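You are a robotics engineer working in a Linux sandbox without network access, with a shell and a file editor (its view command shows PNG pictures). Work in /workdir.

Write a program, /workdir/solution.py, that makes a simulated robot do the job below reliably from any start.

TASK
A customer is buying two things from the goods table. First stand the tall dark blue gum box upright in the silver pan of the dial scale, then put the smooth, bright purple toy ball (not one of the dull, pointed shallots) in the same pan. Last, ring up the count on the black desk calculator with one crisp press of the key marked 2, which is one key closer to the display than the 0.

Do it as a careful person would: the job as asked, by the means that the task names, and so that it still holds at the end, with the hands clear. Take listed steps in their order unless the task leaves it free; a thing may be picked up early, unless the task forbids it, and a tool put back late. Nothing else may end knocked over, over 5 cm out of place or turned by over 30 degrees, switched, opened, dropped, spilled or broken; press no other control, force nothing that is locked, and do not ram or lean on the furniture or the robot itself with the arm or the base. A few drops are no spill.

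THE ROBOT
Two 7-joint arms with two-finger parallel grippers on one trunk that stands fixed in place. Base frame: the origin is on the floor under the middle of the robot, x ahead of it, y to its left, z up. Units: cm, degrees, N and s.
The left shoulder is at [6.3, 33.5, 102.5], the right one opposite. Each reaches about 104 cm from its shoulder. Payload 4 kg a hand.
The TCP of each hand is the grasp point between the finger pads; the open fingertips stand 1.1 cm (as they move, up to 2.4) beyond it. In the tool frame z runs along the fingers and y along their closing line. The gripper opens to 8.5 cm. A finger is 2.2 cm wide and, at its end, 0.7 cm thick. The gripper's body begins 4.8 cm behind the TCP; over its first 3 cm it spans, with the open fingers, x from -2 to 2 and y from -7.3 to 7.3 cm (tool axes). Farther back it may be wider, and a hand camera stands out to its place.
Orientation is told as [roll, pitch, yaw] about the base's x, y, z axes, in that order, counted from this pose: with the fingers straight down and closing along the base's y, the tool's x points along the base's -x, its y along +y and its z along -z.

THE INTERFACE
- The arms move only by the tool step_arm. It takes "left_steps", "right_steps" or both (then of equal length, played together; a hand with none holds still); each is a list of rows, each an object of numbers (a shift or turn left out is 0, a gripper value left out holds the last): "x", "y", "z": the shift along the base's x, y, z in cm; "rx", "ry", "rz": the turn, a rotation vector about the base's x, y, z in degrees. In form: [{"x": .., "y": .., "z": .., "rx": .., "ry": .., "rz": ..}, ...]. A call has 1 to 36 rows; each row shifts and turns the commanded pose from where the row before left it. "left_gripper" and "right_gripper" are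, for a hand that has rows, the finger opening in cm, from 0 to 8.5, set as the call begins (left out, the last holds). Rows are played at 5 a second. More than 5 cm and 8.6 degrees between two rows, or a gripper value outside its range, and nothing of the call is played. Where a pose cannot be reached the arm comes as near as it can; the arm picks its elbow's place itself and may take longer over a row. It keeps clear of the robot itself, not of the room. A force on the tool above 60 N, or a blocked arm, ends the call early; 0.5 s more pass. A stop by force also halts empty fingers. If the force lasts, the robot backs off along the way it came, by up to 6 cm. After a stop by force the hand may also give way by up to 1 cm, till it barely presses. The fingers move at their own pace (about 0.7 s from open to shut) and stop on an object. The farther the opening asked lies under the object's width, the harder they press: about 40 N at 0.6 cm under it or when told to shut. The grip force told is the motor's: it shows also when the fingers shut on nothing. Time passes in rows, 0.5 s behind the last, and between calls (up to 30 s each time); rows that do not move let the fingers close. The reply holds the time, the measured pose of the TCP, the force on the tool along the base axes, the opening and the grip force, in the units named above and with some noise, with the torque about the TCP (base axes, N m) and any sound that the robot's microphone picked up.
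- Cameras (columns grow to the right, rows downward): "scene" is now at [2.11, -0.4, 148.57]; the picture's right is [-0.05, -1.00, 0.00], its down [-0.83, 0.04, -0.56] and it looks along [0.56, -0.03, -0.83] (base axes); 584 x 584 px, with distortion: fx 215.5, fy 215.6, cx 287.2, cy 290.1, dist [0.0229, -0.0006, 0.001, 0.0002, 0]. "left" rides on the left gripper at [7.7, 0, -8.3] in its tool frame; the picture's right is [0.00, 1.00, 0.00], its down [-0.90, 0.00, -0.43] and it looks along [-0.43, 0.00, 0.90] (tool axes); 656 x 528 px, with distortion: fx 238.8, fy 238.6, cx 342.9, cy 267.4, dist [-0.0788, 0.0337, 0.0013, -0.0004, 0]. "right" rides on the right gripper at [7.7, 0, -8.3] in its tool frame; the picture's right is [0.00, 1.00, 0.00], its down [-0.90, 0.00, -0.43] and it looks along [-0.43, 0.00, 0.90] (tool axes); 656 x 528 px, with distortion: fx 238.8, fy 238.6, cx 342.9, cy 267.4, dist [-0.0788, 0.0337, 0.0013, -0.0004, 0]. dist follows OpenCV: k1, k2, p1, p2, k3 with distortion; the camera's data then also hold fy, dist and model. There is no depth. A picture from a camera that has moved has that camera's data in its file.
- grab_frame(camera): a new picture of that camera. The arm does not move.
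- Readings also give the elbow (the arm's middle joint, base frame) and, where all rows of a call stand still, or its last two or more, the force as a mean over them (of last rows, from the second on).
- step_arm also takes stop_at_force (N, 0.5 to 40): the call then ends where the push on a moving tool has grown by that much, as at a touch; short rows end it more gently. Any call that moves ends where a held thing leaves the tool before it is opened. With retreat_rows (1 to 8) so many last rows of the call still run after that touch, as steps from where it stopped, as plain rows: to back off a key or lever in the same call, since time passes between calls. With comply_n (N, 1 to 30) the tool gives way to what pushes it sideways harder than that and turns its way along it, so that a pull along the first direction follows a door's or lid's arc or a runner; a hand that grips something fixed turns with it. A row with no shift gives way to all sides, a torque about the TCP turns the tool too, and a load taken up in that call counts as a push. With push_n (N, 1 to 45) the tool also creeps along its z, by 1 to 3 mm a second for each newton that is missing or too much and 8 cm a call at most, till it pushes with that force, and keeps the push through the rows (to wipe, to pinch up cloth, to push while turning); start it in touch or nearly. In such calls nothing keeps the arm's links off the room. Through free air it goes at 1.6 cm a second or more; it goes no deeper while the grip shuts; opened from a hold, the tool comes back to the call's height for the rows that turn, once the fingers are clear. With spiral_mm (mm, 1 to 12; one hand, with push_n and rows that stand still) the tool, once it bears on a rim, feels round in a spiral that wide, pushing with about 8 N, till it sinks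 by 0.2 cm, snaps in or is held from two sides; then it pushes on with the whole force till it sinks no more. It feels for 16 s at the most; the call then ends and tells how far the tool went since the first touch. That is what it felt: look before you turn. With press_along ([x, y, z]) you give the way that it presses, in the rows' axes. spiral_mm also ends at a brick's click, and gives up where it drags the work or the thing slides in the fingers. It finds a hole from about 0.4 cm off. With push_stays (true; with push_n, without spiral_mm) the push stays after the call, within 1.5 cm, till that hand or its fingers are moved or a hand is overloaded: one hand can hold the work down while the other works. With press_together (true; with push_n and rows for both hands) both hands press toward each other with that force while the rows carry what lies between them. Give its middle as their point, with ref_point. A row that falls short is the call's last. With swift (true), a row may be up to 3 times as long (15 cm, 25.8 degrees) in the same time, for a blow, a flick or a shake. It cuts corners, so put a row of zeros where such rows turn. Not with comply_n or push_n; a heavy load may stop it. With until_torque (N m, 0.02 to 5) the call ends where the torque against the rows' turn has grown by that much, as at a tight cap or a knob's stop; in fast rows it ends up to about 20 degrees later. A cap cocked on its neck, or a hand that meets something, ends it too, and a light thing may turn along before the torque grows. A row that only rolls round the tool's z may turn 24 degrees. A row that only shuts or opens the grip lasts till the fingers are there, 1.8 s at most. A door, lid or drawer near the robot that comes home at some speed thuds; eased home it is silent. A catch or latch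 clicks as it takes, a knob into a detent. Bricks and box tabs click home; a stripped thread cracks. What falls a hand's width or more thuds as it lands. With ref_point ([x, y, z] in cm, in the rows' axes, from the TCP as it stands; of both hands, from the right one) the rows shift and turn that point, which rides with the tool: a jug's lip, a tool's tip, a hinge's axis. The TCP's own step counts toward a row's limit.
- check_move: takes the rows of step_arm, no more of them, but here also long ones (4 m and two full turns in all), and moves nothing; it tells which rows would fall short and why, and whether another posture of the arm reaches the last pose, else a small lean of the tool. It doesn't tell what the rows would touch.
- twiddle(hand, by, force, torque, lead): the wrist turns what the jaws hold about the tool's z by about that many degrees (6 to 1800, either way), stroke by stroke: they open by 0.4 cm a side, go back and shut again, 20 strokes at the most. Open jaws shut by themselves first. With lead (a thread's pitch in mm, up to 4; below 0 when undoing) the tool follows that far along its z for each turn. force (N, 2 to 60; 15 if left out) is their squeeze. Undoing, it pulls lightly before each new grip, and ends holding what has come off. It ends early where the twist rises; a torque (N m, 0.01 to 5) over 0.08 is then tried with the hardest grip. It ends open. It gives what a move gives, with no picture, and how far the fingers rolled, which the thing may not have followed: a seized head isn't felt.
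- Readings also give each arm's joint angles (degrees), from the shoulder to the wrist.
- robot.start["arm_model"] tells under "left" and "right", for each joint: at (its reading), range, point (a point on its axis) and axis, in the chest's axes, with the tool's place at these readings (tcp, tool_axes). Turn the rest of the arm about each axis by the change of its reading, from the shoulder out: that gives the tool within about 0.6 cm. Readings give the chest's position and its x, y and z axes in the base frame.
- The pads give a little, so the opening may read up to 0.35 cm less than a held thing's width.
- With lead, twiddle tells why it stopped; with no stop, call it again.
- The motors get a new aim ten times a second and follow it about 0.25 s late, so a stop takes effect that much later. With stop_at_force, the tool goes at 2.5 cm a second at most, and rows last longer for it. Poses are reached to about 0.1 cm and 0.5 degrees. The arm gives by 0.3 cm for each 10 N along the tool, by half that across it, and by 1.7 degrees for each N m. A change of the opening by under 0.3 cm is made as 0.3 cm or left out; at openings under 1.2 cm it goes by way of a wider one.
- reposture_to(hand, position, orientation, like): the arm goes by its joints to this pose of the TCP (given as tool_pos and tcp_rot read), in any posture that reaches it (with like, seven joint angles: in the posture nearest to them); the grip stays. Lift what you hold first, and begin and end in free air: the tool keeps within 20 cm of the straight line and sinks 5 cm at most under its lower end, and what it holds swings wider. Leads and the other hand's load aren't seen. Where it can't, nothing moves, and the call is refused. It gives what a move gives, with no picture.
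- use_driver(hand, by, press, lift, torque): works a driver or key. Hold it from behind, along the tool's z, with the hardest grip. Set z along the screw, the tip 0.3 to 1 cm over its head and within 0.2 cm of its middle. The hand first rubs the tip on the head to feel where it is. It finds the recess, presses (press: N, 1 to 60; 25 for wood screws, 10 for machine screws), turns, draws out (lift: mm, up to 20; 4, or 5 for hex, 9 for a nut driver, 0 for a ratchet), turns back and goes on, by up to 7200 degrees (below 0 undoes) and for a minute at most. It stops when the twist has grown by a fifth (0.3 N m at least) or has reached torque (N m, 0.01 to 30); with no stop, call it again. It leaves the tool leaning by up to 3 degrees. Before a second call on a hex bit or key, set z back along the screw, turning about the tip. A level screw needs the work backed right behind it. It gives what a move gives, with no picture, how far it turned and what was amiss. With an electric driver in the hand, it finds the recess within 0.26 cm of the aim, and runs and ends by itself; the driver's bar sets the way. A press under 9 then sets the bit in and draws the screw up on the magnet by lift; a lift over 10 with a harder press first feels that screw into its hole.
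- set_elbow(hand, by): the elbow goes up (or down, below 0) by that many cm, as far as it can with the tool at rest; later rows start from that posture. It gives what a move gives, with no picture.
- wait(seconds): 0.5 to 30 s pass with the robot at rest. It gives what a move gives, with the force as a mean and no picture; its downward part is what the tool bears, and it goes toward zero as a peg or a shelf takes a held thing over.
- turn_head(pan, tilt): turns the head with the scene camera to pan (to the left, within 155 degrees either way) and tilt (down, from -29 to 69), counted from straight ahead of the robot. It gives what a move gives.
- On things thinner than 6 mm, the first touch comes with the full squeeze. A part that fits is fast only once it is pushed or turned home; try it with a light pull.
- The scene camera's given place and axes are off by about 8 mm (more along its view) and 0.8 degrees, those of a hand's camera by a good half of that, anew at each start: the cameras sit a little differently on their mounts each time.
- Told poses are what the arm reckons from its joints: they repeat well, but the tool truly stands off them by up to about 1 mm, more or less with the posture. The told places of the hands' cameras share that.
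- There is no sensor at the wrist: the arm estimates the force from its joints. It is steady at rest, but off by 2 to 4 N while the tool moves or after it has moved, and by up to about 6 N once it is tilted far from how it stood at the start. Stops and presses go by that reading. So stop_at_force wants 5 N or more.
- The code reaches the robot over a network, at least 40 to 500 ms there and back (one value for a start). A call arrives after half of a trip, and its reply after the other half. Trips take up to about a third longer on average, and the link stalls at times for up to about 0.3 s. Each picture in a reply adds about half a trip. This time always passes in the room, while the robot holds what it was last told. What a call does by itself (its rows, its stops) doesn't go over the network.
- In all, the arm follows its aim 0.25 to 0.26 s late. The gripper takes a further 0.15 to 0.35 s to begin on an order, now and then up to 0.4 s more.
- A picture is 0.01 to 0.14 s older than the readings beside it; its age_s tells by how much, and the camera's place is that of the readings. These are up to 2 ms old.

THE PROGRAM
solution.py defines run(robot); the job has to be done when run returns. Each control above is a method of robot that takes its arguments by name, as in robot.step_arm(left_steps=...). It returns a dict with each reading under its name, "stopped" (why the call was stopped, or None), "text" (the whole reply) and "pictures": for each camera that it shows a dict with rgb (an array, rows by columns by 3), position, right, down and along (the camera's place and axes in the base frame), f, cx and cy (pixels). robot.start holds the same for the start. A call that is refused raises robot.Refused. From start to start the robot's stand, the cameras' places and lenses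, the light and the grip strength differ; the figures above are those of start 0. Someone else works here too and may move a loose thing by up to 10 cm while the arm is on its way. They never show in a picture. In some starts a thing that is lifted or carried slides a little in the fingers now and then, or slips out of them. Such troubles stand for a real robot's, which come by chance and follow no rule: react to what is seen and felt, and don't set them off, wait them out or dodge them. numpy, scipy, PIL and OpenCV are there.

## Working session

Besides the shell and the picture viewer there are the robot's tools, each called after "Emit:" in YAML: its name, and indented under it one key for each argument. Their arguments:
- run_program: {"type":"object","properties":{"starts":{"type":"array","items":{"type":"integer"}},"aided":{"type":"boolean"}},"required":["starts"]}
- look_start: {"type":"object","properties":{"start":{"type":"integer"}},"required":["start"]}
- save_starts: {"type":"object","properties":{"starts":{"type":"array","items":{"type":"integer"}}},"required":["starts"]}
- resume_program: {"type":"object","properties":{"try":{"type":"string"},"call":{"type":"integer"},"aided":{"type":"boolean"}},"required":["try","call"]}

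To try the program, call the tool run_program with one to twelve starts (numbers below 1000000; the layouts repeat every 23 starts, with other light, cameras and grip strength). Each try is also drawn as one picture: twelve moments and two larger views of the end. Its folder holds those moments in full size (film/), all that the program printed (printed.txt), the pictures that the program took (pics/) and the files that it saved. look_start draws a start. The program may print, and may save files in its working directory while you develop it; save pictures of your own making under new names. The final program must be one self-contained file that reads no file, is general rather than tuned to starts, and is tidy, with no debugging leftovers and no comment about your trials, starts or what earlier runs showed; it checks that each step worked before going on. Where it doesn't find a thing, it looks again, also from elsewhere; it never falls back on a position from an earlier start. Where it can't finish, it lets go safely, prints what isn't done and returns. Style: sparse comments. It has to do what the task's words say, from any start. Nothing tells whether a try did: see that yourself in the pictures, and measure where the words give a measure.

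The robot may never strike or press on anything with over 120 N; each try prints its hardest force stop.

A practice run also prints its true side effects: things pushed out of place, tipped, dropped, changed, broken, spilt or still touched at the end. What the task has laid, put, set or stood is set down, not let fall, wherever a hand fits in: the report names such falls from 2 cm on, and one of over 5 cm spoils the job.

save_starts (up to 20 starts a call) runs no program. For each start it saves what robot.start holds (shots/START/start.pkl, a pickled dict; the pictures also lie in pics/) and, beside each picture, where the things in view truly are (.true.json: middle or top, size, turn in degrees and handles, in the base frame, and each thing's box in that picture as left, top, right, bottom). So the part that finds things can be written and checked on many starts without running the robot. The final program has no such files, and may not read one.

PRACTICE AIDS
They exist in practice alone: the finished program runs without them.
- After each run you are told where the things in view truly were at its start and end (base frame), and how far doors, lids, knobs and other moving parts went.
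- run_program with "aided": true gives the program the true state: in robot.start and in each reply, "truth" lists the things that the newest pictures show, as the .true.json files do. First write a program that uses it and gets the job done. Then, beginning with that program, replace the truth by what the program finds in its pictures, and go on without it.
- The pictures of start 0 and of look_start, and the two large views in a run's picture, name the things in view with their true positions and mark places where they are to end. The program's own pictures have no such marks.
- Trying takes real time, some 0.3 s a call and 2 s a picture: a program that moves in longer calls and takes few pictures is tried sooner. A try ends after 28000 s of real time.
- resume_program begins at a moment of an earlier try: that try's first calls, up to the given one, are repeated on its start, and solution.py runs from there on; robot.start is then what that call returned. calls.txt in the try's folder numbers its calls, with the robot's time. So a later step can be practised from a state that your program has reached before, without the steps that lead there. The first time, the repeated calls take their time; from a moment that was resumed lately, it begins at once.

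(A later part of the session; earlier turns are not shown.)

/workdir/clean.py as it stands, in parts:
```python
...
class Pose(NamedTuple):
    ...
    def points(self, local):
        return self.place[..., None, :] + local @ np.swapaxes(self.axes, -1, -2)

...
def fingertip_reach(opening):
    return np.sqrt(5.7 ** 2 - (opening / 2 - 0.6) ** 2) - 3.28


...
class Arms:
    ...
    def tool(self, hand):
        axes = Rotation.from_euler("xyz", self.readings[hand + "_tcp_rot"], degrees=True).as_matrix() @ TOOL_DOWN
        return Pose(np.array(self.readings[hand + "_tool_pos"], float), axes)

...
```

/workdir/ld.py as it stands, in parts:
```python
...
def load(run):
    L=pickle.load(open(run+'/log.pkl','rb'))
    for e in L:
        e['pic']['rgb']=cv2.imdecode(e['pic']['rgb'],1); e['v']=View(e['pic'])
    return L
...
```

Emit:
run_program:
  starts: [40,46,47,48,49,50,51,52,53,54,55,56]

```text
start 40: the program ran to its end; ended at 163 s after 89 calls; force stops 0; side effects: none; picture: runs/019_start40/film.png
truly, at the start (base frame, cm): mint gum box middle [80.4, 1.7, 69.7], turned -126.0 degrees; scale pan middle [73.0, -17.0, 89.7], turned -128.0 degrees; toy ball middle [57.1, -14.2, 63.2], turned -130.0 degrees; calculator two key middle [81.2, 22.6, 63.4], slid to -0.0 (shut 0.0, open 0.2)
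truly, at the end (base frame, cm): mint gum box middle [73.4, -16.3, 95.6], turned -126.0 degrees; scale pan middle [73.0, -17.0, 89.6], turned -128.0 degrees; toy ball middle [69.9, -21.4, 89.0], turned -139.0 degrees; calculator two key middle [81.3, 22.6, 63.4], slid to -0.0 (shut 0.0, open 0.2)
truly, parts that move: calculator two key slides from 0 (shut) to 2 (open) mm: -0 at the start, -0 to -0 on the way, -0 at the end; scale needle turns from -60 (shut) to 420 (open) degrees: -0.1 at the start, -0.1 to 16.6 on the way, 11 at the end; calculator clear key slides from 0 (shut) to 2 (open) mm: -0 at the start, -0 to -0 on the way, -0 at the end; calculator zero key slides from 0 (shut) to 2 (open) mm: -0 at the start, -0 to -0 on the way, -0 at the end; calculator plus key slides from 0 (shut) to 2 (open) mm: -0 at the start, -0 to -0 on the way, -0 at the end; calculator equals key slides from 0 (shut) to 2 (open) mm: -0 at the start, -0 to -0 on the way, -0 at the end; scale platform slides from -2 (shut) to 16 (open) mm: -0 at the start, -0 to -0 on the way, -0 at the end; ribbed bucket handle turns from 0 (shut) to 120 (open) degrees: -0 at the start, -0 to -0 on the way, -0 at the end

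start 46: the program ran to its end; ended at 194 s after 89 calls; force stops 0; side effects: none; picture: runs/019_start46/film.png
truly, at the start (base frame, cm): mint gum box middle [82.4, -4.3, 69.7], turned -130.0 degrees; scale pan middle [73.8, -22.5, 89.7], turned -132.0 degrees; toy ball middle [58.0, -18.6, 63.2], turned -134.0 degrees; calculator two key middle [84.6, 16.5, 63.4], slid to -0.0 (shut 0.0, open 0.2); price card middle [73.8, -22.5, 87.4], its own corners [[73.4, -17.2, 87.3], [69.2, -25.1, 87.3], [74.1, -27.8, 87.3], [78.4, -19.8, 87.3]], 100% lying open
truly, at the end (base frame, cm): mint gum box middle [74.4, -22.0, 95.6], turned -129.0 degrees; scale pan middle [73.8, -22.5, 89.6], turned -132.0 degrees; toy ball middle [70.0, -27.0, 89.0], turned -157.0 degrees; calculator two key middle [84.7, 16.5, 63.4], slid to -0.0 (shut 0.0, open 0.2)
truly, parts that move: calculator two key slides from 0 (shut) to 2 (open) mm: -0 at the start, -0 to -0 on the way, -0 at the end; scale needle turns from -60 (shut) to 420 (open) degrees: -0.1 at the start, -0.1 to 16.3 on the way, 11 at the end; calculator clear key slides from 0 (shut) to 2 (open) mm: -0 at the start, -0 to -0 on the way, -0 at the end; calculator zero key slides from 0 (shut) to 2 (open) mm: -0 at the start, -0 to -0 on the way, -0 at the end; calculator plus key slides from 0 (shut) to 2 (open) mm: -0 at the start, -0 to -0 on the way, -0 at the end; calculator equals key slides from 0 (shut) to 2 (open) mm: -0 at the start, -0 to -0 on the way, -0 at the end; scale platform slides from -2 (shut) to 16 (open) mm: -0 at the start, -0 to -0 on the way, -0 at the end; ribbed bucket handle turns from 0 (shut) to 120 (open) degrees: -0 at the start, -0 to -0 on the way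, -0 at the end

start 47: the program ran to its end; ended at 168 s after 87 calls; force stops 1, the hardest at 60 N; side effects: none; picture: runs/019_start47/film.png
truly, at the start (base frame, cm): mint gum box middle [79.9, -3.7, 69.7], turned -131.0 degrees; scale pan middle [71.1, -21.8, 89.7], turned -133.0 degrees; toy ball middle [55.4, -17.7, 63.2], turned -135.0 degrees; calculator two key middle [82.3, 17.1, 63.4], slid to -0.0 (shut 0.0, open 0.2); price card middle [71.1, -21.8, 87.4], its own corners [[70.8, -16.5, 87.3], [66.5, -24.4, 87.3], [71.4, -27.1, 87.3], [75.7, -19.2, 87.3]], 100% lying open
truly, at the end (base frame, cm): mint gum box middle [71.6, -21.2, 95.6], turned -129.0 degrees; scale pan middle [71.1, -21.8, 89.6], turned -133.0 degrees; toy ball middle [68.1, -25.3, 89.0], turned -138.0 degrees; calculator two key middle [82.3, 17.1, 63.4], slid to -0.0 (shut 0.0, open 0.2); price card middle [71.0, -21.8, 87.3], its own corners [[70.7, -16.5, 87.3], [66.4, -24.4, 87.3], [71.4, -27.1, 87.3], [75.6, -19.1, 87.3]], 100% lying open
truly, parts that move: calculator two key slides from 0 (shut) to 2 (open) mm: -0 at the start, -0 to 1.8 on the way, -0 at the end; scale needle turns from -60 (shut) to 420 (open) degrees: -0.1 at the start, -0.1 to 17.3 on the way, 11 at the end; calculator clear key slides from 0 (shut) to 2 (open) mm: -0 at the start, -0 to -0 on the way, -0 at the end; calculator zero key slides from 0 (shut) to 2 (open) mm: -0 at the start, -0 to -0 on the way, -0 at the end; calculator one key slides from 0 (shut) to 2 (open) mm: -0 at the start, -0 to -0 on the way, -0 at the end; calculator equals key slides from 0 (shut) to 2 (open) mm: -0 at the start, -0 to -0 on the way, -0 at the end; calculator plus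 key slides from 0 (shut) to 2 (open) mm: -0 at the start, -0 to -0 on the way, -0 at the end; scale platform slides from -2 (shut) to 16 (open) mm: -0 at the start, -0 to -0 on the way, -0 at the end
Stopped: the display shows more than one new digit. Not done: press the 2 once.

start 48: the program ran to its end; ended at 169 s after 89 calls; force stops 0; side effects: none; picture: runs/019_start48/film.png
truly, at the start (base frame, cm): mint gum box middle [82.3, -2.1, 69.7], turned -133.0 degrees; scale pan middle [72.9, -19.8, 89.7], turned -135.0 degrees; toy ball middle [57.4, -15.2, 63.2], turned -137.0 degrees; calculator two key middle [85.5, 18.6, 63.4], slid to -0.0 (shut 0.0, open 0.2); price card middle [72.9, -19.8, 87.4], its own corners [[72.8, -14.5, 87.3], [68.2, -22.3, 87.3], [73.0, -25.1, 87.3], [77.7, -17.4, 87.3]], 100% lying open
truly, at the end (base frame, cm): mint gum box middle [73.6, -19.3, 95.6], turned -131.0 degrees; scale pan middle [72.9, -19.8, 89.6], turned -135.0 degrees; toy ball middle [69.6, -23.0, 89.0], turned -145.0 degrees; calculator two key middle [85.5, 18.6, 63.4], slid to -0.0 (shut 0.0, open 0.2)
truly, parts that move: calculator two key slides from 0 (shut) to 2 (open) mm: -0 at the start, -0 to -0 on the way, -0 at the end; scale needle turns from -60 (shut) to 420 (open) degrees: -0.1 at the start, -0.1 to 17.8 on the way, 11.1 at the end; calculator clear key slides from 0 (shut) to 2 (open) mm: -0 at the start, -0 to -0 on the way, -0 at the end; calculator zero key slides from 0 (shut) to 2 (open) mm: -0 at the start, -0 to -0 on the way, -0 at the end; calculator equals key slides from 0 (shut) to 2 (open) mm: -0 at the start, -0 to -0 on the way, -0 at the end; calculator plus key slides from 0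 (shut) to 2 (open) mm: -0 at the start, -0 to -0 on the way, -0 at the end; scale platform slides from -2 (shut) to 16 (open) mm: -0 at the start, -0 to -0 on the way, -0 at the end; ribbed bucket handle turns from 0 (shut) to 120 (open) degrees: -0 at the start, -0 to -0 on the way, -0 at the end

start 49: the program ran to its end; ended at 164 s after 89 calls; force stops 0; side effects: none; picture: runs/019_start49/film.png
truly, at the start (base frame, cm): mint gum box middle [82.3, 5.5, 69.7], turned -125.0 degrees; scale pan middle [75.5, -13.4, 89.7], turned -127.0 degrees; toy ball middle [59.5, -11.1, 63.2], turned -129.0 degrees; calculator two key middle [82.5, 26.4, 63.4], slid to -0.0 (shut 0.0, open 0.2)
truly, at the end (base frame, cm): mint gum box middle [76.0, -12.9, 95.6], turned -122.0 degrees; scale pan middle [75.5, -13.4, 89.6], turned -127.0 degrees; toy ball middle [72.2, -18.4, 89.0], turned -127.0 degrees; calculator two key middle [82.6, 26.4, 63.4], slid to -0.0 (shut 0.0, open 0.2)
truly, parts that move: calculator two key slides from 0 (shut) to 2 (open) mm: -0 at the start, -0 to -0 on the way, -0 at the end; scale needle turns from -60 (shut) to 420 (open) degrees: -0.1 at the start, -0.1 to 17.3 on the way, 11 at the end; calculator plus key slides from 0 (shut) to 2 (open) mm: -0 at the start, -0 to -0 on the way, -0 at the end; calculator equals key slides from 0 (shut) to 2 (open) mm: -0 at the start, -0 to -0 on the way, -0 at the end; scale platform slides from -2 (shut) to 16 (open) mm: -0 at the start, -0 to -0 on the way, -0 at the end; calculator zero key slides from 0 (shut) to 2 (open) mm: -0 at the start, -0 to -0 on the way, -0 at the end; ribbed bucket handle turns from 0 (shut) to 120 (open) degrees: -0 at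 the start, -0 to -0 on the way, -0 at the end; salt heap slides from -77 (shut) to 6 (open) mm: -0.1 at the start, -0.1 to -0.1 on the way, -0.1 at the end

start 50: the program ran to its end; ended at 162 s after 89 calls; force stops 1, the hardest at 60 N; side effects: none; picture: runs/019_start50/film.png
truly, at the start (base frame, cm): mint gum box middle [79.8, 2.5, 69.7], turned -127.0 degrees; scale pan middle [72.2, -16.1, 89.7], turned -129.0 degrees; toy ball middle [56.3, -13.1, 63.2], turned -131.0 degrees; calculator two key middle [80.9, 23.4, 63.4], slid to -0.0 (shut 0.0, open 0.2)
truly, at the end (base frame, cm): mint gum box middle [72.7, -15.5, 95.6], turned -125.0 degrees; scale pan middle [72.2, -16.1, 89.6], turned -129.0 degrees; toy ball middle [69.3, -20.2, 89.0], turned -139.0 degrees; calculator two key middle [80.9, 23.4, 63.4], slid to -0.0 (shut 0.0, open 0.2)
truly, parts that move: calculator two key slides from 0 (shut) to 2 (open) mm: -0 at the start, -0 to 1.2 on the way, -0 at the end; scale needle turns from -60 (shut) to 420 (open) degrees: -0.1 at the start, -0.1 to 15.9 on the way, 11 at the end; calculator zero key slides from 0 (shut) to 2 (open) mm: -0 at the start, -0 to -0 on the way, -0 at the end; calculator clear key slides from 0 (shut) to 2 (open) mm: -0 at the start, -0 to -0 on the way, -0 at the end; calculator plus key slides from 0 (shut) to 2 (open) mm: -0 at the start, -0 to -0 on the way, -0 at the end; scale platform slides from -2 (shut) to 16 (open) mm: -0 at the start, -0 to -0 on the way, -0 at the end; calculator equals key slides from 0 (shut) to 2 (open) mm: -0 at the start, -0 to -0 on the way, -0 at the end; ribbed bucket handle turns from 0 (shut) to 120 (open) degrees: -0 at the start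, -0 to -0 on the way, -0 at the end
Stopped: the display shows more than one new digit. Not done: press the 2 once.

start 51: the program ran to its end; ended at 178 s after 89 calls; force stops 1, the hardest at 60 N; side effects: none; picture: runs/019_start51/film.png
truly, at the start (base frame, cm): mint gum box middle [80.5, 0.8, 69.7], turned -129.0 degrees; scale pan middle [72.4, -17.6, 89.7], turned -131.0 degrees; toy ball middle [56.6, -14.2, 63.2], turned -133.0 degrees; calculator two key middle [82.2, 21.6, 63.4], slid to -0.0 (shut 0.0, open 0.2); price card middle [72.4, -17.6, 87.4], its own corners [[71.9, -12.3, 87.3], [67.9, -20.4, 87.3], [72.9, -22.9, 87.3], [76.9, -14.8, 87.3]], 100% lying open
truly, at the end (base frame, cm): mint gum box middle [72.8, -17.1, 95.6], turned -126.0 degrees; scale pan middle [72.4, -17.6, 89.6], turned -131.0 degrees; toy ball middle [68.4, -22.6, 89.0], turned -133.0 degrees; calculator two key middle [82.2, 21.6, 63.4], slid to -0.0 (shut 0.0, open 0.2)
truly, parts that move: calculator two key slides from 0 (shut) to 2 (open) mm: -0 at the start, -0 to 1.9 on the way, -0 at the end; scale needle turns from -60 (shut) to 420 (open) degrees: -0.1 at the start, -0.1 to 16.7 on the way, 11.1 at the end; calculator clear key slides from 0 (shut) to 2 (open) mm: -0 at the start, -0 to -0 on the way, -0 at the end; calculator zero key slides from 0 (shut) to 2 (open) mm: -0 at the start, -0 to -0 on the way, -0 at the end; calculator equals key slides from 0 (shut) to 2 (open) mm: -0 at the start, -0 to -0 on the way, -0 at the end; calculator plus key slides from 0 (shut) to 2 (open) mm: -0 at the start, -0 to -0 on the way, -0 at the end; scale platform slides from -2 (shut) to 16 (open) mm: -0 at the start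, -0 to -0 on the way, -0 at the end; ribbed bucket handle turns from 0 (shut) to 120 (open) degrees: -0 at the start, -0 to -0 on the way, -0 at the end
Stopped: the display shows more than one new digit. Not done: press the 2 once.

start 52: the program ran to its end; ended at 179 s after 89 calls; force stops 0; side effects: none; picture: runs/019_start52/film.png
truly, at the start (base frame, cm): mint gum box middle [83.7, 3.9, 69.7], turned -125.0 degrees; scale pan middle [76.6, -14.9, 89.7], turned -127.0 degrees; toy ball middle [60.6, -12.3, 63.2], turned -129.0 degrees; calculator two key middle [84.2, 24.8, 63.4], slid to -0.0 (shut 0.0, open 0.2)
truly, at the end (base frame, cm): mint gum box middle [77.0, -14.3, 95.6], turned -124.0 degrees; scale pan middle [76.6, -14.9, 89.6], turned -127.0 degrees; toy ball middle [73.2, -19.9, 89.0], turned -141.0 degrees; calculator two key middle [84.3, 24.8, 63.4], slid to -0.0 (shut 0.0, open 0.2)
truly, parts that move: calculator two key slides from 0 (shut) to 2 (open) mm: -0 at the start, -0 to -0 on the way, -0 at the end; scale needle turns from -60 (shut) to 420 (open) degrees: -0.1 at the start, -0.1 to 17.5 on the way, 11 at the end; calculator clear key slides from 0 (shut) to 2 (open) mm: -0 at the start, -0 to -0 on the way, -0 at the end; calculator plus key slides from 0 (shut) to 2 (open) mm: -0 at the start, -0 to -0 on the way, -0 at the end; calculator equals key slides from 0 (shut) to 2 (open) mm: -0 at the start, -0 to -0 on the way, -0 at the end; scale platform slides from -2 (shut) to 16 (open) mm: -0 at the start, -0 to -0 on the way, -0 at the end; calculator zero key slides from 0 (shut) to 2 (open) mm: -0 at the start, -0 to -0 on the way, -0 at the end; ribbed bucket handle turns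 from 0 (shut) to 120 (open) degrees: -0 at the start, -0 to -0 on the way, -0 at the end

start 53: the program ran to its end; ended at 191 s after 89 calls; force stops 0; side effects: none; picture: runs/019_start53/film.png
truly, at the start (base frame, cm): mint gum box middle [77.8, -8.0, 69.7], turned -135.0 degrees; scale pan middle [67.6, -25.3, 89.7], turned -137.0 degrees; toy ball middle [52.3, -20.0, 63.2], turned -139.0 degrees; calculator two key middle [82.0, 12.6, 63.4], slid to -0.0 (shut 0.0, open 0.2); price card middle [67.6, -25.3, 87.4], its own corners [[67.8, -20.0, 87.3], [62.8, -27.5, 87.3], [67.5, -30.6, 87.3], [72.5, -23.0, 87.3]], 100% lying open
truly, at the end (base frame, cm): mint gum box middle [68.3, -24.8, 95.6], turned -135.0 degrees; scale pan middle [67.6, -25.3, 89.6], turned -137.0 degrees; toy ball middle [63.7, -28.4, 89.0], turned -152.0 degrees; calculator two key middle [82.0, 12.6, 63.4], slid to -0.0 (shut 0.0, open 0.2); price card middle [67.6, -25.2, 87.3], its own corners [[67.8, -19.9, 87.3], [62.8, -27.5, 87.3], [67.5, -30.5, 87.3], [72.4, -23.0, 87.3]], 100% lying open
truly, parts that move: calculator two key slides from 0 (shut) to 2 (open) mm: -0 at the start, -0 to -0 on the way, -0 at the end; scale needle turns from -60 (shut) to 420 (open) degrees: -0.1 at the start, -0.1 to 17.8 on the way, 10.9 at the end; calculator clear key slides from 0 (shut) to 2 (open) mm: -0 at the start, -0 to -0 on the way, -0 at the end; calculator one key slides from 0 (shut) to 2 (open) mm: -0 at the start, -0 to -0 on the way, -0 at the end; calculator zero key slides from 0 (shut) to 2 (open) mm: -0 at the start, -0 to -0 on the way, -0 at the end; calculator four key slides from 0 (shut) to 2 (open) mm: -0 at the start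, -0 to -0 on the way, -0 at the end; calculator equals key slides from 0 (shut) to 2 (open) mm: -0 at the start, -0 to -0 on the way, -0 at the end; calculator plus key slides from 0 (shut) to 2 (open) mm: -0 at the start, -0 to -0 on the way, -0 at the end

start 54: the program ran to its end; ended at 180 s after 89 calls; force stops 0; side effects: none; picture: runs/019_start54/film.png
truly, at the start (base frame, cm): mint gum box middle [82.9, -6.3, 69.7], turned -136.0 degrees; scale pan middle [72.5, -23.5, 89.7], turned -138.0 degrees; toy ball middle [57.2, -18.0, 63.2], turned -140.0 degrees; calculator two key middle [87.3, 14.2, 63.4], slid to -0.0 (shut 0.0, open 0.2); price card middle [72.5, -23.5, 87.4], its own corners [[72.7, -18.2, 87.3], [67.6, -25.6, 87.3], [72.2, -28.8, 87.3], [77.3, -21.3, 87.3]], 100% lying open
truly, at the end (base frame, cm): mint gum box middle [73.0, -23.0, 95.6], turned -134.0 degrees; scale pan middle [72.5, -23.5, 89.6], turned -138.0 degrees; toy ball middle [68.9, -26.4, 89.0], turned -152.0 degrees; calculator two key middle [87.3, 14.2, 63.4], slid to -0.0 (shut 0.0, open 0.2); price card middle [72.4, -23.4, 87.3], its own corners [[72.6, -18.1, 87.3], [67.6, -25.5, 87.3], [72.2, -28.7, 87.3], [77.2, -21.2, 87.3]], 100% lying open
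truly, parts that move: calculator two key slides from 0 (shut) to 2 (open) mm: -0 at the start, -0 to -0 on the way, -0 at the end; scale needle turns from -60 (shut) to 420 (open) degrees: -0.1 at the start, -0.1 to 16.4 on the way, 11.1 at the end; calculator clear key slides from 0 (shut) to 2 (open) mm: -0 at the start, -0 to -0 on the way, -0 at the end; calculator zero key slides from 0 (shut) to 2 (open) mm: -0 at the start, -0 to -0 on the way, -0 at the end; calculator plus key slides from 0 (shut) to 2 (open) mm: -0 at the start, -0 to -0 on the way, -0 at the end; calculator equals key slides from 0 (shut) to 2 (open) mm: -0 at the start, -0 to -0 on the way, -0 at the end; scale platform slides from -2 (shut) to 16 (open) mm: -0 at the start, -0 to -0 on the way, -0 at the end; ribbed bucket handle turns from 0 (shut) to 120 (open) degrees: -0 at the start, -0 to -0 on the way, -0 at the end

start 55: the program ran to its end; ended at 179 s after 89 calls; force stops 0; side effects: none; picture: runs/019_start55/film.png
truly, at the start (base frame, cm): mint gum box middle [84.8, -8.8, 69.7], turned -135.0 degrees; scale pan middle [74.6, -26.1, 89.7], turned -137.0 degrees; toy ball middle [59.3, -20.9, 63.2], turned -139.0 degrees; calculator two key middle [88.9, 11.7, 63.4], slid to -0.0 (shut 0.0, open 0.2)
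truly, at the end (base frame, cm): mint gum box middle [75.0, -25.8, 95.6], turned -134.0 degrees; scale pan middle [74.7, -26.2, 89.6], turned -137.0 degrees; toy ball middle [70.3, -30.3, 89.0], turned -141.0 degrees; calculator two key middle [89.0, 11.7, 63.4], slid to -0.0 (shut 0.0, open 0.2)
truly, parts that move: calculator two key slides from 0 (shut) to 2 (open) mm: -0 at the start, -0 to -0 on the way, -0 at the end; scale needle turns from -60 (shut) to 420 (open) degrees: -0.1 at the start, -0.1 to 17.4 on the way, 11 at the end; calculator clear key slides from 0 (shut) to 2 (open) mm: -0 at the start, -0 to -0 on the way, -0 at the end; calculator plus key slides from 0 (shut) to 2 (open) mm: -0 at the start, -0 to -0 on the way, -0 at the end; scale platform slides from -2 (shut) to 16 (open) mm: -0 at the start, -0 to -0 on the way, -0 at the end; calculator equals key slides from 0 (shut) to 2 (open) mm: -0 at the start, -0 to -0 on the way, -0 at the end; ribbed bucket handle turns from 0 (shut) to 120 (open) degrees: -0 at the start, -0 to -0 on the way, -0 at the end; salt heap slides from -77 (shut) to 6 (open) mm: -0.1 at the start, -0.1 to -0.1 on the way, -0.1 at the end

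start 56: the program ran to its end; ended at 144 s after 63 calls; force stops 0; side effects: none; picture: runs/019_start56/film.png
truly, at the start (base frame, cm): mint gum box middle [77.2, -8.9, 69.7], turned -136.0 degrees; scale pan middle [66.9, -26.1, 89.7], turned -138.0 degrees; toy ball middle [51.6, -20.7, 63.2], turned -140.0 degrees; calculator two key middle [81.5, 11.6, 63.4], slid to -0.0 (shut 0.0, open 0.2); price card middle [66.9, -26.1, 87.4], its own corners [[67.1, -20.8, 87.3], [62.1, -28.3, 87.3], [66.7, -31.4, 87.3], [71.7, -23.9, 87.3]], 100% lying open
truly, at the end (base frame, cm): mint gum box middle [67.3, -25.7, 95.6], turned -135.0 degrees; scale pan middle [66.9, -26.1, 89.6], turned -138.0 degrees; toy ball middle [51.6, -20.7, 63.2], turned -140.0 degrees; calculator two key middle [81.5, 11.6, 63.4], slid to -0.0 (shut 0.0, open 0.2); price card middle [66.9, -26.1, 87.3], its own corners [[67.0, -20.8, 87.3], [62.0, -28.3, 87.3], [66.7, -31.4, 87.3], [71.7, -23.9, 87.3]], 100% lying open
truly, parts that move: calculator two key slides from 0 (shut) to 2 (open) mm: -0 at the start, -0 to -0 on the way, -0 at the end; scale needle turns from -60 (shut) to 420 (open) degrees: -0.1 at the start, -0.1 to 10.7 on the way, 10.7 at the end; calculator clear key slides from 0 (shut) to 2 (open) mm: -0 at the start, -0 to -0 on the way, -0 at the end; calculator one key slides from 0 (shut) to 2 (open) mm: -0 at the start, -0 to -0 on the way, -0 at the end; calculator zero key slides from 0 (shut) to 2 (open) mm: -0 at the start, -0 to -0 on the way, -0 at the end; calculator four key slides from 0 (shut) to 2 (open) mm: -0 at the start, -0 to -0 on the way, -0 at the end; calculator equals key slides from 0 (shut) to 2 (open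) mm: -0 at the start, -0 to -0 on the way, -0 at the end; calculator plus key slides from 0 (shut) to 2 (open) mm: -0 at the start, -0 to -0 on the way, -0 at the end
Stopped: the right arm did not reach its pose. Not done: put the toy ball in the pan; press the 2 once.
```

```bash
cd /workdir && python sm.py 019
```

```text
start40 LOC A:Box.79 A:Bal.68 A:Key.73 [l z72.7 a-36 t62 g0.78] [l z98.4 a-36 t62 g5.68] Box.80 Box.82 Box.65 Box.51 Pan.57 Box.56 stop Box.76 [r z64.7 a61 t32 g-0.00] [r z90.3 a54 t36 g0.54] Bal.74 Bal.72 Bal.72 Pan.52 stop Bal.48 Box.55 [l z66.4 a-8 t36 g2.67] Key.93 Key.94 D1diff0.00 click Key.98 D1diff0.47
start46 LOC A:Box.81 A:Bal.68 A:Key.65 [l z72.8 a-39 t62 g0.52] [l z98.5 a-39 t62 g5.70] Box.85 Box.88 Box.76 Box.59 Pan.55 Box.64 stop Box.90 [r z64.8 a56 t36 g-0.08] [r z90.4 a49 t36 g0.54] Bal.72 Bal.71 Bal.72 Pan.51 stop Bal.49 Box.67 [l z66.5 a-12 t36 g2.93] Key.77 Key.78 D1diff0.00 click Key.80 D1diff0.46
start47 LOC A:Box.87 A:Bal.66 A:Key.69 [l z72.5 a-40 t56 g1.04] [l z98.4 a-40 t56 g6.64] Box.03 Box.04 Box.77 Box.59 Pan.55 Box.59 stop Box.79 [r z64.7 a54 t32 g0.02] [r z90.3 a50 t36 g0.54] Bal.69 Bal.69 Pan.52 stop Bal.47 Box.62 [l z66.4 a-12 t36 g2.63] Key.89 Key.93 D1diff0.00 click, click, click Key.96 D3diff0.47
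   >> Stopped: the display shows more than one new digit. Not done: press the 2 once.
start48 LOC A:Box.79 A:Bal.68 A:Key.65 [l z73. a-41 t62 g0.58] [l z98.6 a-41 t62 g5.65] Box.81 Box.87 Box.75 Box.66 Pan.60 Box.66 stop Box.79 [r z65. a52 t36 g-0.08] [r z90.4 a44 t36 g0.54] Bal.73 Bal.73 Bal.73 Pan.51 stop Bal.49 Box.58 [l z66.7 a-11 t36 g2.84] Key.78 Key.87 D1diff0.00 click Key.82 D1diff0.50
start49 LOC A:Box.86 A:Bal.64 A:Key.73 [l z72.7 a-32 t62 g0.52] [l z98.5 a-32 t62 g5.77] Box.92 Box.97 Box.74 Box.55 Pan.53 Box.58 stop Box.80 [r z64.7 a59 t36 g0.10] [r z90.4 a56 t36 g0.54] Bal.71 Bal.72 Bal.71 Pan.52 stop Bal.45 Box.66 [l z66.4 a-5 t36 g2.80] Key.93 Key.98 D1diff0.00 click Key.00 D1diff0.47
start50 LOC A:Box.83 A:Bal.70 A:Key.84 [l z72.6 a-35 t62 g0.51] [l z98.3 a-35 t62 g5.63] Box.80 Box.82 Box.70 Box.57 Pan.57 Box.58 stop Box.78 [r z64.4 a62 t36 g-0.00] [r z90.2 a55 t36 g0.54] Bal.73 Bal.75 Bal.74 Pan.53 stop Bal.52 Box.61 [l z66.2 a-8 t36 g2.87] Key.98 Key.99 D1diff0.00 click, click Key.95 D2diff0.46
   >> Stopped: the display shows more than one new digit. Not done: press the 2 once.
start51 LOC A:Box.74 A:Bal.67 A:Key.74 [l z72.5 a-36 t62 g0.83] [l z98.5 a-36 t62 g5.66] Box.79 Box.81 Box.61 Box.49 Pan.55 Box.50 stop Box.70 [r z64.8 a61 t32 g-0.08] [r z90.3 a54 t36 g0.54] Bal.66 Bal.66 Bal.67 Pan.54 stop Bal.49 Box.51 [l z66.3 a-9 t36 g2.72] Key.80 Key.82 D1diff0.00 click, click, click Key.85 D3diff0.45
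   >> Stopped: the display shows more than one new digit. Not done: press the 2 once.
start52 LOC A:Box.92 A:Bal.64 A:Key.87 [l z72.7 a-34 t62 g0.81] [l z98.5 a-34 t62 g5.75] Box.98 Box.00 Box.65 Box.54 Pan.57 Box.65 stop Box.98 [r z64.7 a61 t32 g-0.21] [r z90.3 a55 t36 g0.54] Bal.66 Bal.71 Bal.69 Pan.51 stop Bal.50 Box.75 [l z66.4 a-6 t36 g2.86] Key.08 Key.12 D1diff0.00 click Key.07 D1diff0.47
start53 LOC A:Box.88 A:Bal.69 A:Key.79 [l z72.6 a-45 t62 g0.59] [l z98.4 a-45 t62 g5.63] Box.92 Box.94 Box.74 Box.66 Pan.61 Box.63 stop Box.80 [r z64.8 a53 t32 g0.11] [r z90.2 a40 t36 g0.54] Bal.73 Bal.71 Bal.72 Pan.51 stop Bal.52 Box.65 [l z66.3 a-15 t36 g2.36] Key.01 Key.02 D1diff0.00 click Key.01 D1diff0.47
start54 LOC A:Box.84 A:Bal.70 A:Key.65 [l z72.7 a-45 t56 g0.52] [l z98.5 a-45 t56 g6.66] Box.99 Box.01 Box.81 Box.76 Pan.57 Box.72 stop Box.89 [r z64.6 a53 t32 g-0.05] [r z90.3 a41 t36 g0.54] Bal.73 Bal.73 Bal.73 Pan.49 stop Bal.52 Box.63 [l z66.3 a-13 t36 g2.64] Key.84 Key.85 D1diff0.00 click Key.87 D1diff0.48
start55 LOC A:Box.73 A:Bal.67 A:Key.78 [l z72.5 a-44 t62 g0.35] [l z98.4 a-44 t62 g5.67] Box.80 Box.84 Box.71 Box.59 Pan.55 Box.58 stop Box.73 [r z64.6 a53 t32 g-0.06] [r z90.3 a46 t36 g0.54] Bal.72 Bal.71 Bal.71 Pan.52 stop Bal.51 Box.57 [l z66. a-15 t36 g2.76] Key.08 Key.09 D1diff0.00 click Key.08 D1diff0.49
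start56 LOC A:Box.82 A:Bal.67 A:Key.80 [l z72.6 a-45 t62 g1.20] [l z98.4 a-45 t62 g5.66] Box.79 Box.80 Box.68 Box.61 Pan.61 Box.56 stop Box.79 [r z64.7 a48 t36 g0.08] [r z90.3 a39 t36 g0.54] Bal.73
   >> Stopped: the right arm did not reach its pose. Not done: put the toy ball in the pan; press the 2 once.
```

```bash
cd /workdir && tail -7 runs/019_start56/out.txt | cut -c1-260; cat > t7.py <<'E'
import pickle,glob,numpy as np
from clean import *
for d in sorted(glob.glob('runs/01[789]_*')):
    rec=pickle.load(open(d+'/rec.pkl','rb')); a=Arms.__new__(Arms)
    for k,(n,kw,r) in enumerate(rec):
        if n=='step_arm' and 'click' in r['text']:
            a.readings=rec[k-1][2]; t=a.tool('left'); e=t.points(np.array([[-1.1,0,fingertip_reach(0)]]))[0]
            print(d[5:],'start z %.2f'%e[2],'bottom %.2f'%(e[2]+kw['left_steps'][0]['z']),'tilt %.0f'%np.degrees(np.arccos(-t.axes[2,2])),r['text'].count('click'),'dt %.1f'%(r['clock']-rec[k-1][2]['clock']),(r['stopped'] or '')[:150])
E
python t7.py | sort -k6 -n
```

```text
R 2960 299 ('right', '[ 51. -21.  64.7]', 'az 48 tilt 36', '[-1.2 -1.4 5.7]', 'gap 0.08')
R 1995 592 ('right', '[ 62.8 -29.4 90.3]', 'az 39 tilt 36', '[0. 0. 4.]', 'gap 0.54')
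  m r 3 [ 39.9 -42.1 112.1] [ 87   1 159 126 -60  83 125] 4.33 0.0 t 135.1 
  m r 11 [ 49. -23.7 77.3] [ 163  -42  175  132 -115   31  174] 4.33 0.0 t 138.5 
F Ball 1 0.73 [ 51.4 -20.8 63.5] tilt 0
  m r 5 [ 49.1 -23.9 76.8] [ 163  -43  175  132 -114   30  174] 4.33 0.1 t 140.1  right hand out of reach, approached as far as the arm can: row 1 (row 1: joint 3, 7 at its end (1 is at the shoulder); short by 0.8 cm and 0.0 degrees)
  m r 13 [ 40. -42. 112.] [ 83   2 155 126 -61  83 126] 4.33 0.2 t 143.6 
019_start55 start z 64.38 bottom 62.51 tilt 36 1 dt 2.1 
018_start45 start z 64.45 bottom 62.66 tilt 32 1 dt 1.6 
017_start1 start z 64.55 bottom 62.71 tilt 32 1 dt 1.3 
018_start43 start z 64.55 bottom 62.72 tilt 32 1 dt 1.4 
019_start53 start z 64.60 bottom 62.72 tilt 36 1 dt 1.5 
019_start50 start z 64.51 bottom 62.74 tilt 36 2 dt 1.0 stopped in row 3 (left hand): the force on the tool passed its limit at 60 N (the readings are from after the stop); the commanded pose is now the mea
019_start52 start z 64.59 bottom 62.74 tilt 36 1 dt 2.0 
018_start42 start z 64.64 bottom 62.75 tilt 36 1 dt 2.0 
018_start44 start z 64.51 bottom 62.77 tilt 36 1 dt 1.4 
019_start47 start z 64.72 bottom 62.77 tilt 36 3 dt 1.0 stopped in row 3 (left hand): the force on the tool passed its limit at 60 N (the readings are from after the stop); the commanded pose is now the mea
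019_start51 start z 64.65 bottom 62.77 tilt 36 3 dt 1.1 stopped in row 3 (left hand): the force on the tool passed its limit at 60 N (the readings are from after the stop); the commanded pose is now the mea
019_start49 start z 64.70 bottom 62.79 tilt 36 1 dt 1.1 
019_start40 start z 64.70 bottom 62.82 tilt 36 1 dt 1.2 
019_start54 start z 64.60 bottom 62.82 tilt 36 1 dt 1.4 
018_start41 start z 64.65 bottom 62.87 tilt 32 1 dt 1.3 
019_start46 start z 64.70 bottom 62.94 tilt 36 1 dt 1.4 
019_start48 start z 64.91 bottom 63.01 tilt 36 1 dt 1.9 
```

```bash
cd /workdir && tail -9 runs/019_start47/calls.txt | cut -c1-110; cat > solution.py <<'E'
import numpy as np
from scipy.spatial.transform import Rotation
def run(robot):
    r=robot.start
    def edge(r):
        R=Rotation.from_euler('xyz',r['left_tcp_rot'],degrees=True).as_matrix()@np.diag([-1.,1,-1])
        return np.array(r['left_tool_pos'])+R@[-1.1,0,2.388]
    home=edge(r)
    for v in (0.25,0.4,0.6,0.9):
        o=[]
        for d in (0.2,0.3,0.4,0.5,0.7,0.9,1.1,1.3):
            n=int(np.ceil((d+0.6)/v)); home[2]=63.7-d+n*v
            for _ in range(2):
                s=home-edge(r); r=robot.step_arm(left_steps=[dict(x=s[0]/3,y=s[1]/3,z=s[2]/3)]*3)
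            r=robot.step_arm(left_steps=[{'z':-v}]*n+[{'z':2.0},{'z':0.5},{'z':0.}])
            o.append('%.1f:%d%s'%(d,r['text'].count('click'),'!' if r['stopped'] else ''))
        print(v,*o)
E
```

```text
79 158.1 s step_arm
80 158.2 s grab_frame
81 158.4 s grab_frame
82 160.1 s step_arm
83 160.8 s step_arm
84 161.8 s step_arm
85 163.6 s step_arm
86 163.7 s grab_frame
87 167.8 s step_arm
```

Emit:
resume_program:
  try: "019_start47"
  call: 83

```text
start 47: the program ran to its end; ended at 296 s after 96 calls; force stops 0; side effects: none; picture: runs/020_start47/film.png
truly, at the start (base frame, cm): mint gum box middle [79.9, -3.7, 69.7], turned -131.0 degrees; scale pan middle [71.1, -21.8, 89.7], turned -133.0 degrees; toy ball middle [55.4, -17.7, 63.2], turned -135.0 degrees; calculator two key middle [82.3, 17.1, 63.4], slid to -0.0 (shut 0.0, open 0.2); price card middle [71.1, -21.8, 87.4], its own corners [[70.8, -16.5, 87.3], [66.5, -24.4, 87.3], [71.4, -27.1, 87.3], [75.7, -19.2, 87.3]], 100% lying open
truly, at the end (base frame, cm): mint gum box middle [71.6, -21.2, 95.6], turned -129.0 degrees; scale pan middle [71.1, -21.8, 89.6], turned -133.0 degrees; toy ball middle [68.1, -25.3, 89.0], turned -138.0 degrees; calculator two key middle [83.2, 16.8, 63.4], slid to -0.0 (shut 0.0, open 0.2); calculator one key middle [81.2, 18.7, 63.4], slid to -0.0 (shut 0.0, open 0.2); calculator clear key middle [79.2, 16.6, 63.4], slid to -0.0 (shut 0.0, open 0.2); calculator zero key middle [81.2, 14.7, 63.4], slid to -0.0 (shut 0.0, open 0.2); calculator four key middle [83.2, 20.8, 63.4], slid to -0.0 (shut 0.0, open 0.2); calculator five key middle [85.3, 18.8, 63.4], slid to -0.0 (shut 0.0, open 0.2); calculator three key middle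 [85.2, 14.8, 63.4], slid to -0.0 (shut 0.0, open 0.2); calculator equals key middle [83.2, 12.7, 63.4], slid to -0.0 (shut 0.0, open 0.2); calculator six key middle [87.3, 16.9, 63.4], slid to -0.0 (shut 0.0, open 0.2); desk calculator middle [86.5, 18.1, 62.5], turned -44.0 degrees; calculator seven key middle [85.3, 22.9, 63.4], slid to -0.0 (shut 0.0, open 0.2); calculator eight key middle [87.3, 20.9, 63.4], slid to -0.0 (shut 0.0, open 0.2); calculator minus key middle [87.2, 12.9, 63.4], slid to -0.0 (shut 0.0, open 0.2)
truly, parts that move: calculator two key slides from 0 (shut) to 2 (open) mm: -0 at the start, -0 to -0 on the way, -0 at the end; scale needle turns from -60 (shut) to 420 (open) degrees: -0.1 at the start, -0.1 to 17.3 on the way, 11 at the end; calculator clear key slides from 0 (shut) to 2 (open) mm: -0 at the start, -0 to -0 on the way, -0 at the end; calculator zero key slides from 0 (shut) to 2 (open) mm: -0 at the start, -0 to -0 on the way, -0 at the end; calculator one key slides from 0 (shut) to 2 (open) mm: -0 at the start, -0 to -0 on the way, -0 at the end; calculator plus key slides from 0 (shut) to 2 (open) mm: -0 at the start, -0 to -0 on the way, -0 at the end; calculator equals key slides from 0 (shut) to 2 (open) mm: -0 at the start, -0 to -0 on the way, -0 at the end; ribbed bucket handle turns from 0 (shut) to 120 (open) degrees: -0 at the start, -0 to -0 on the way, -0 at the end
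0.25 0.2:0 0.3:0 0.4:0 0.5:1 0.7:1 0.9:1 1.1:1 1.3:1
0.4 0.2:0 0.3:0 0.4:0 0.5:0 0.7:1 0.9:1 1.1:1 1.3:1
0.6 0.2:0 0.3:0 0.4:0 0.5:0 0.7:1 0.9:1 1.1:1 1.3:1
0.9 0.2:0 0.3:0 0.4:0 0.5:0 0.7:1 0.9:1 1.1:1 1.3:1
```

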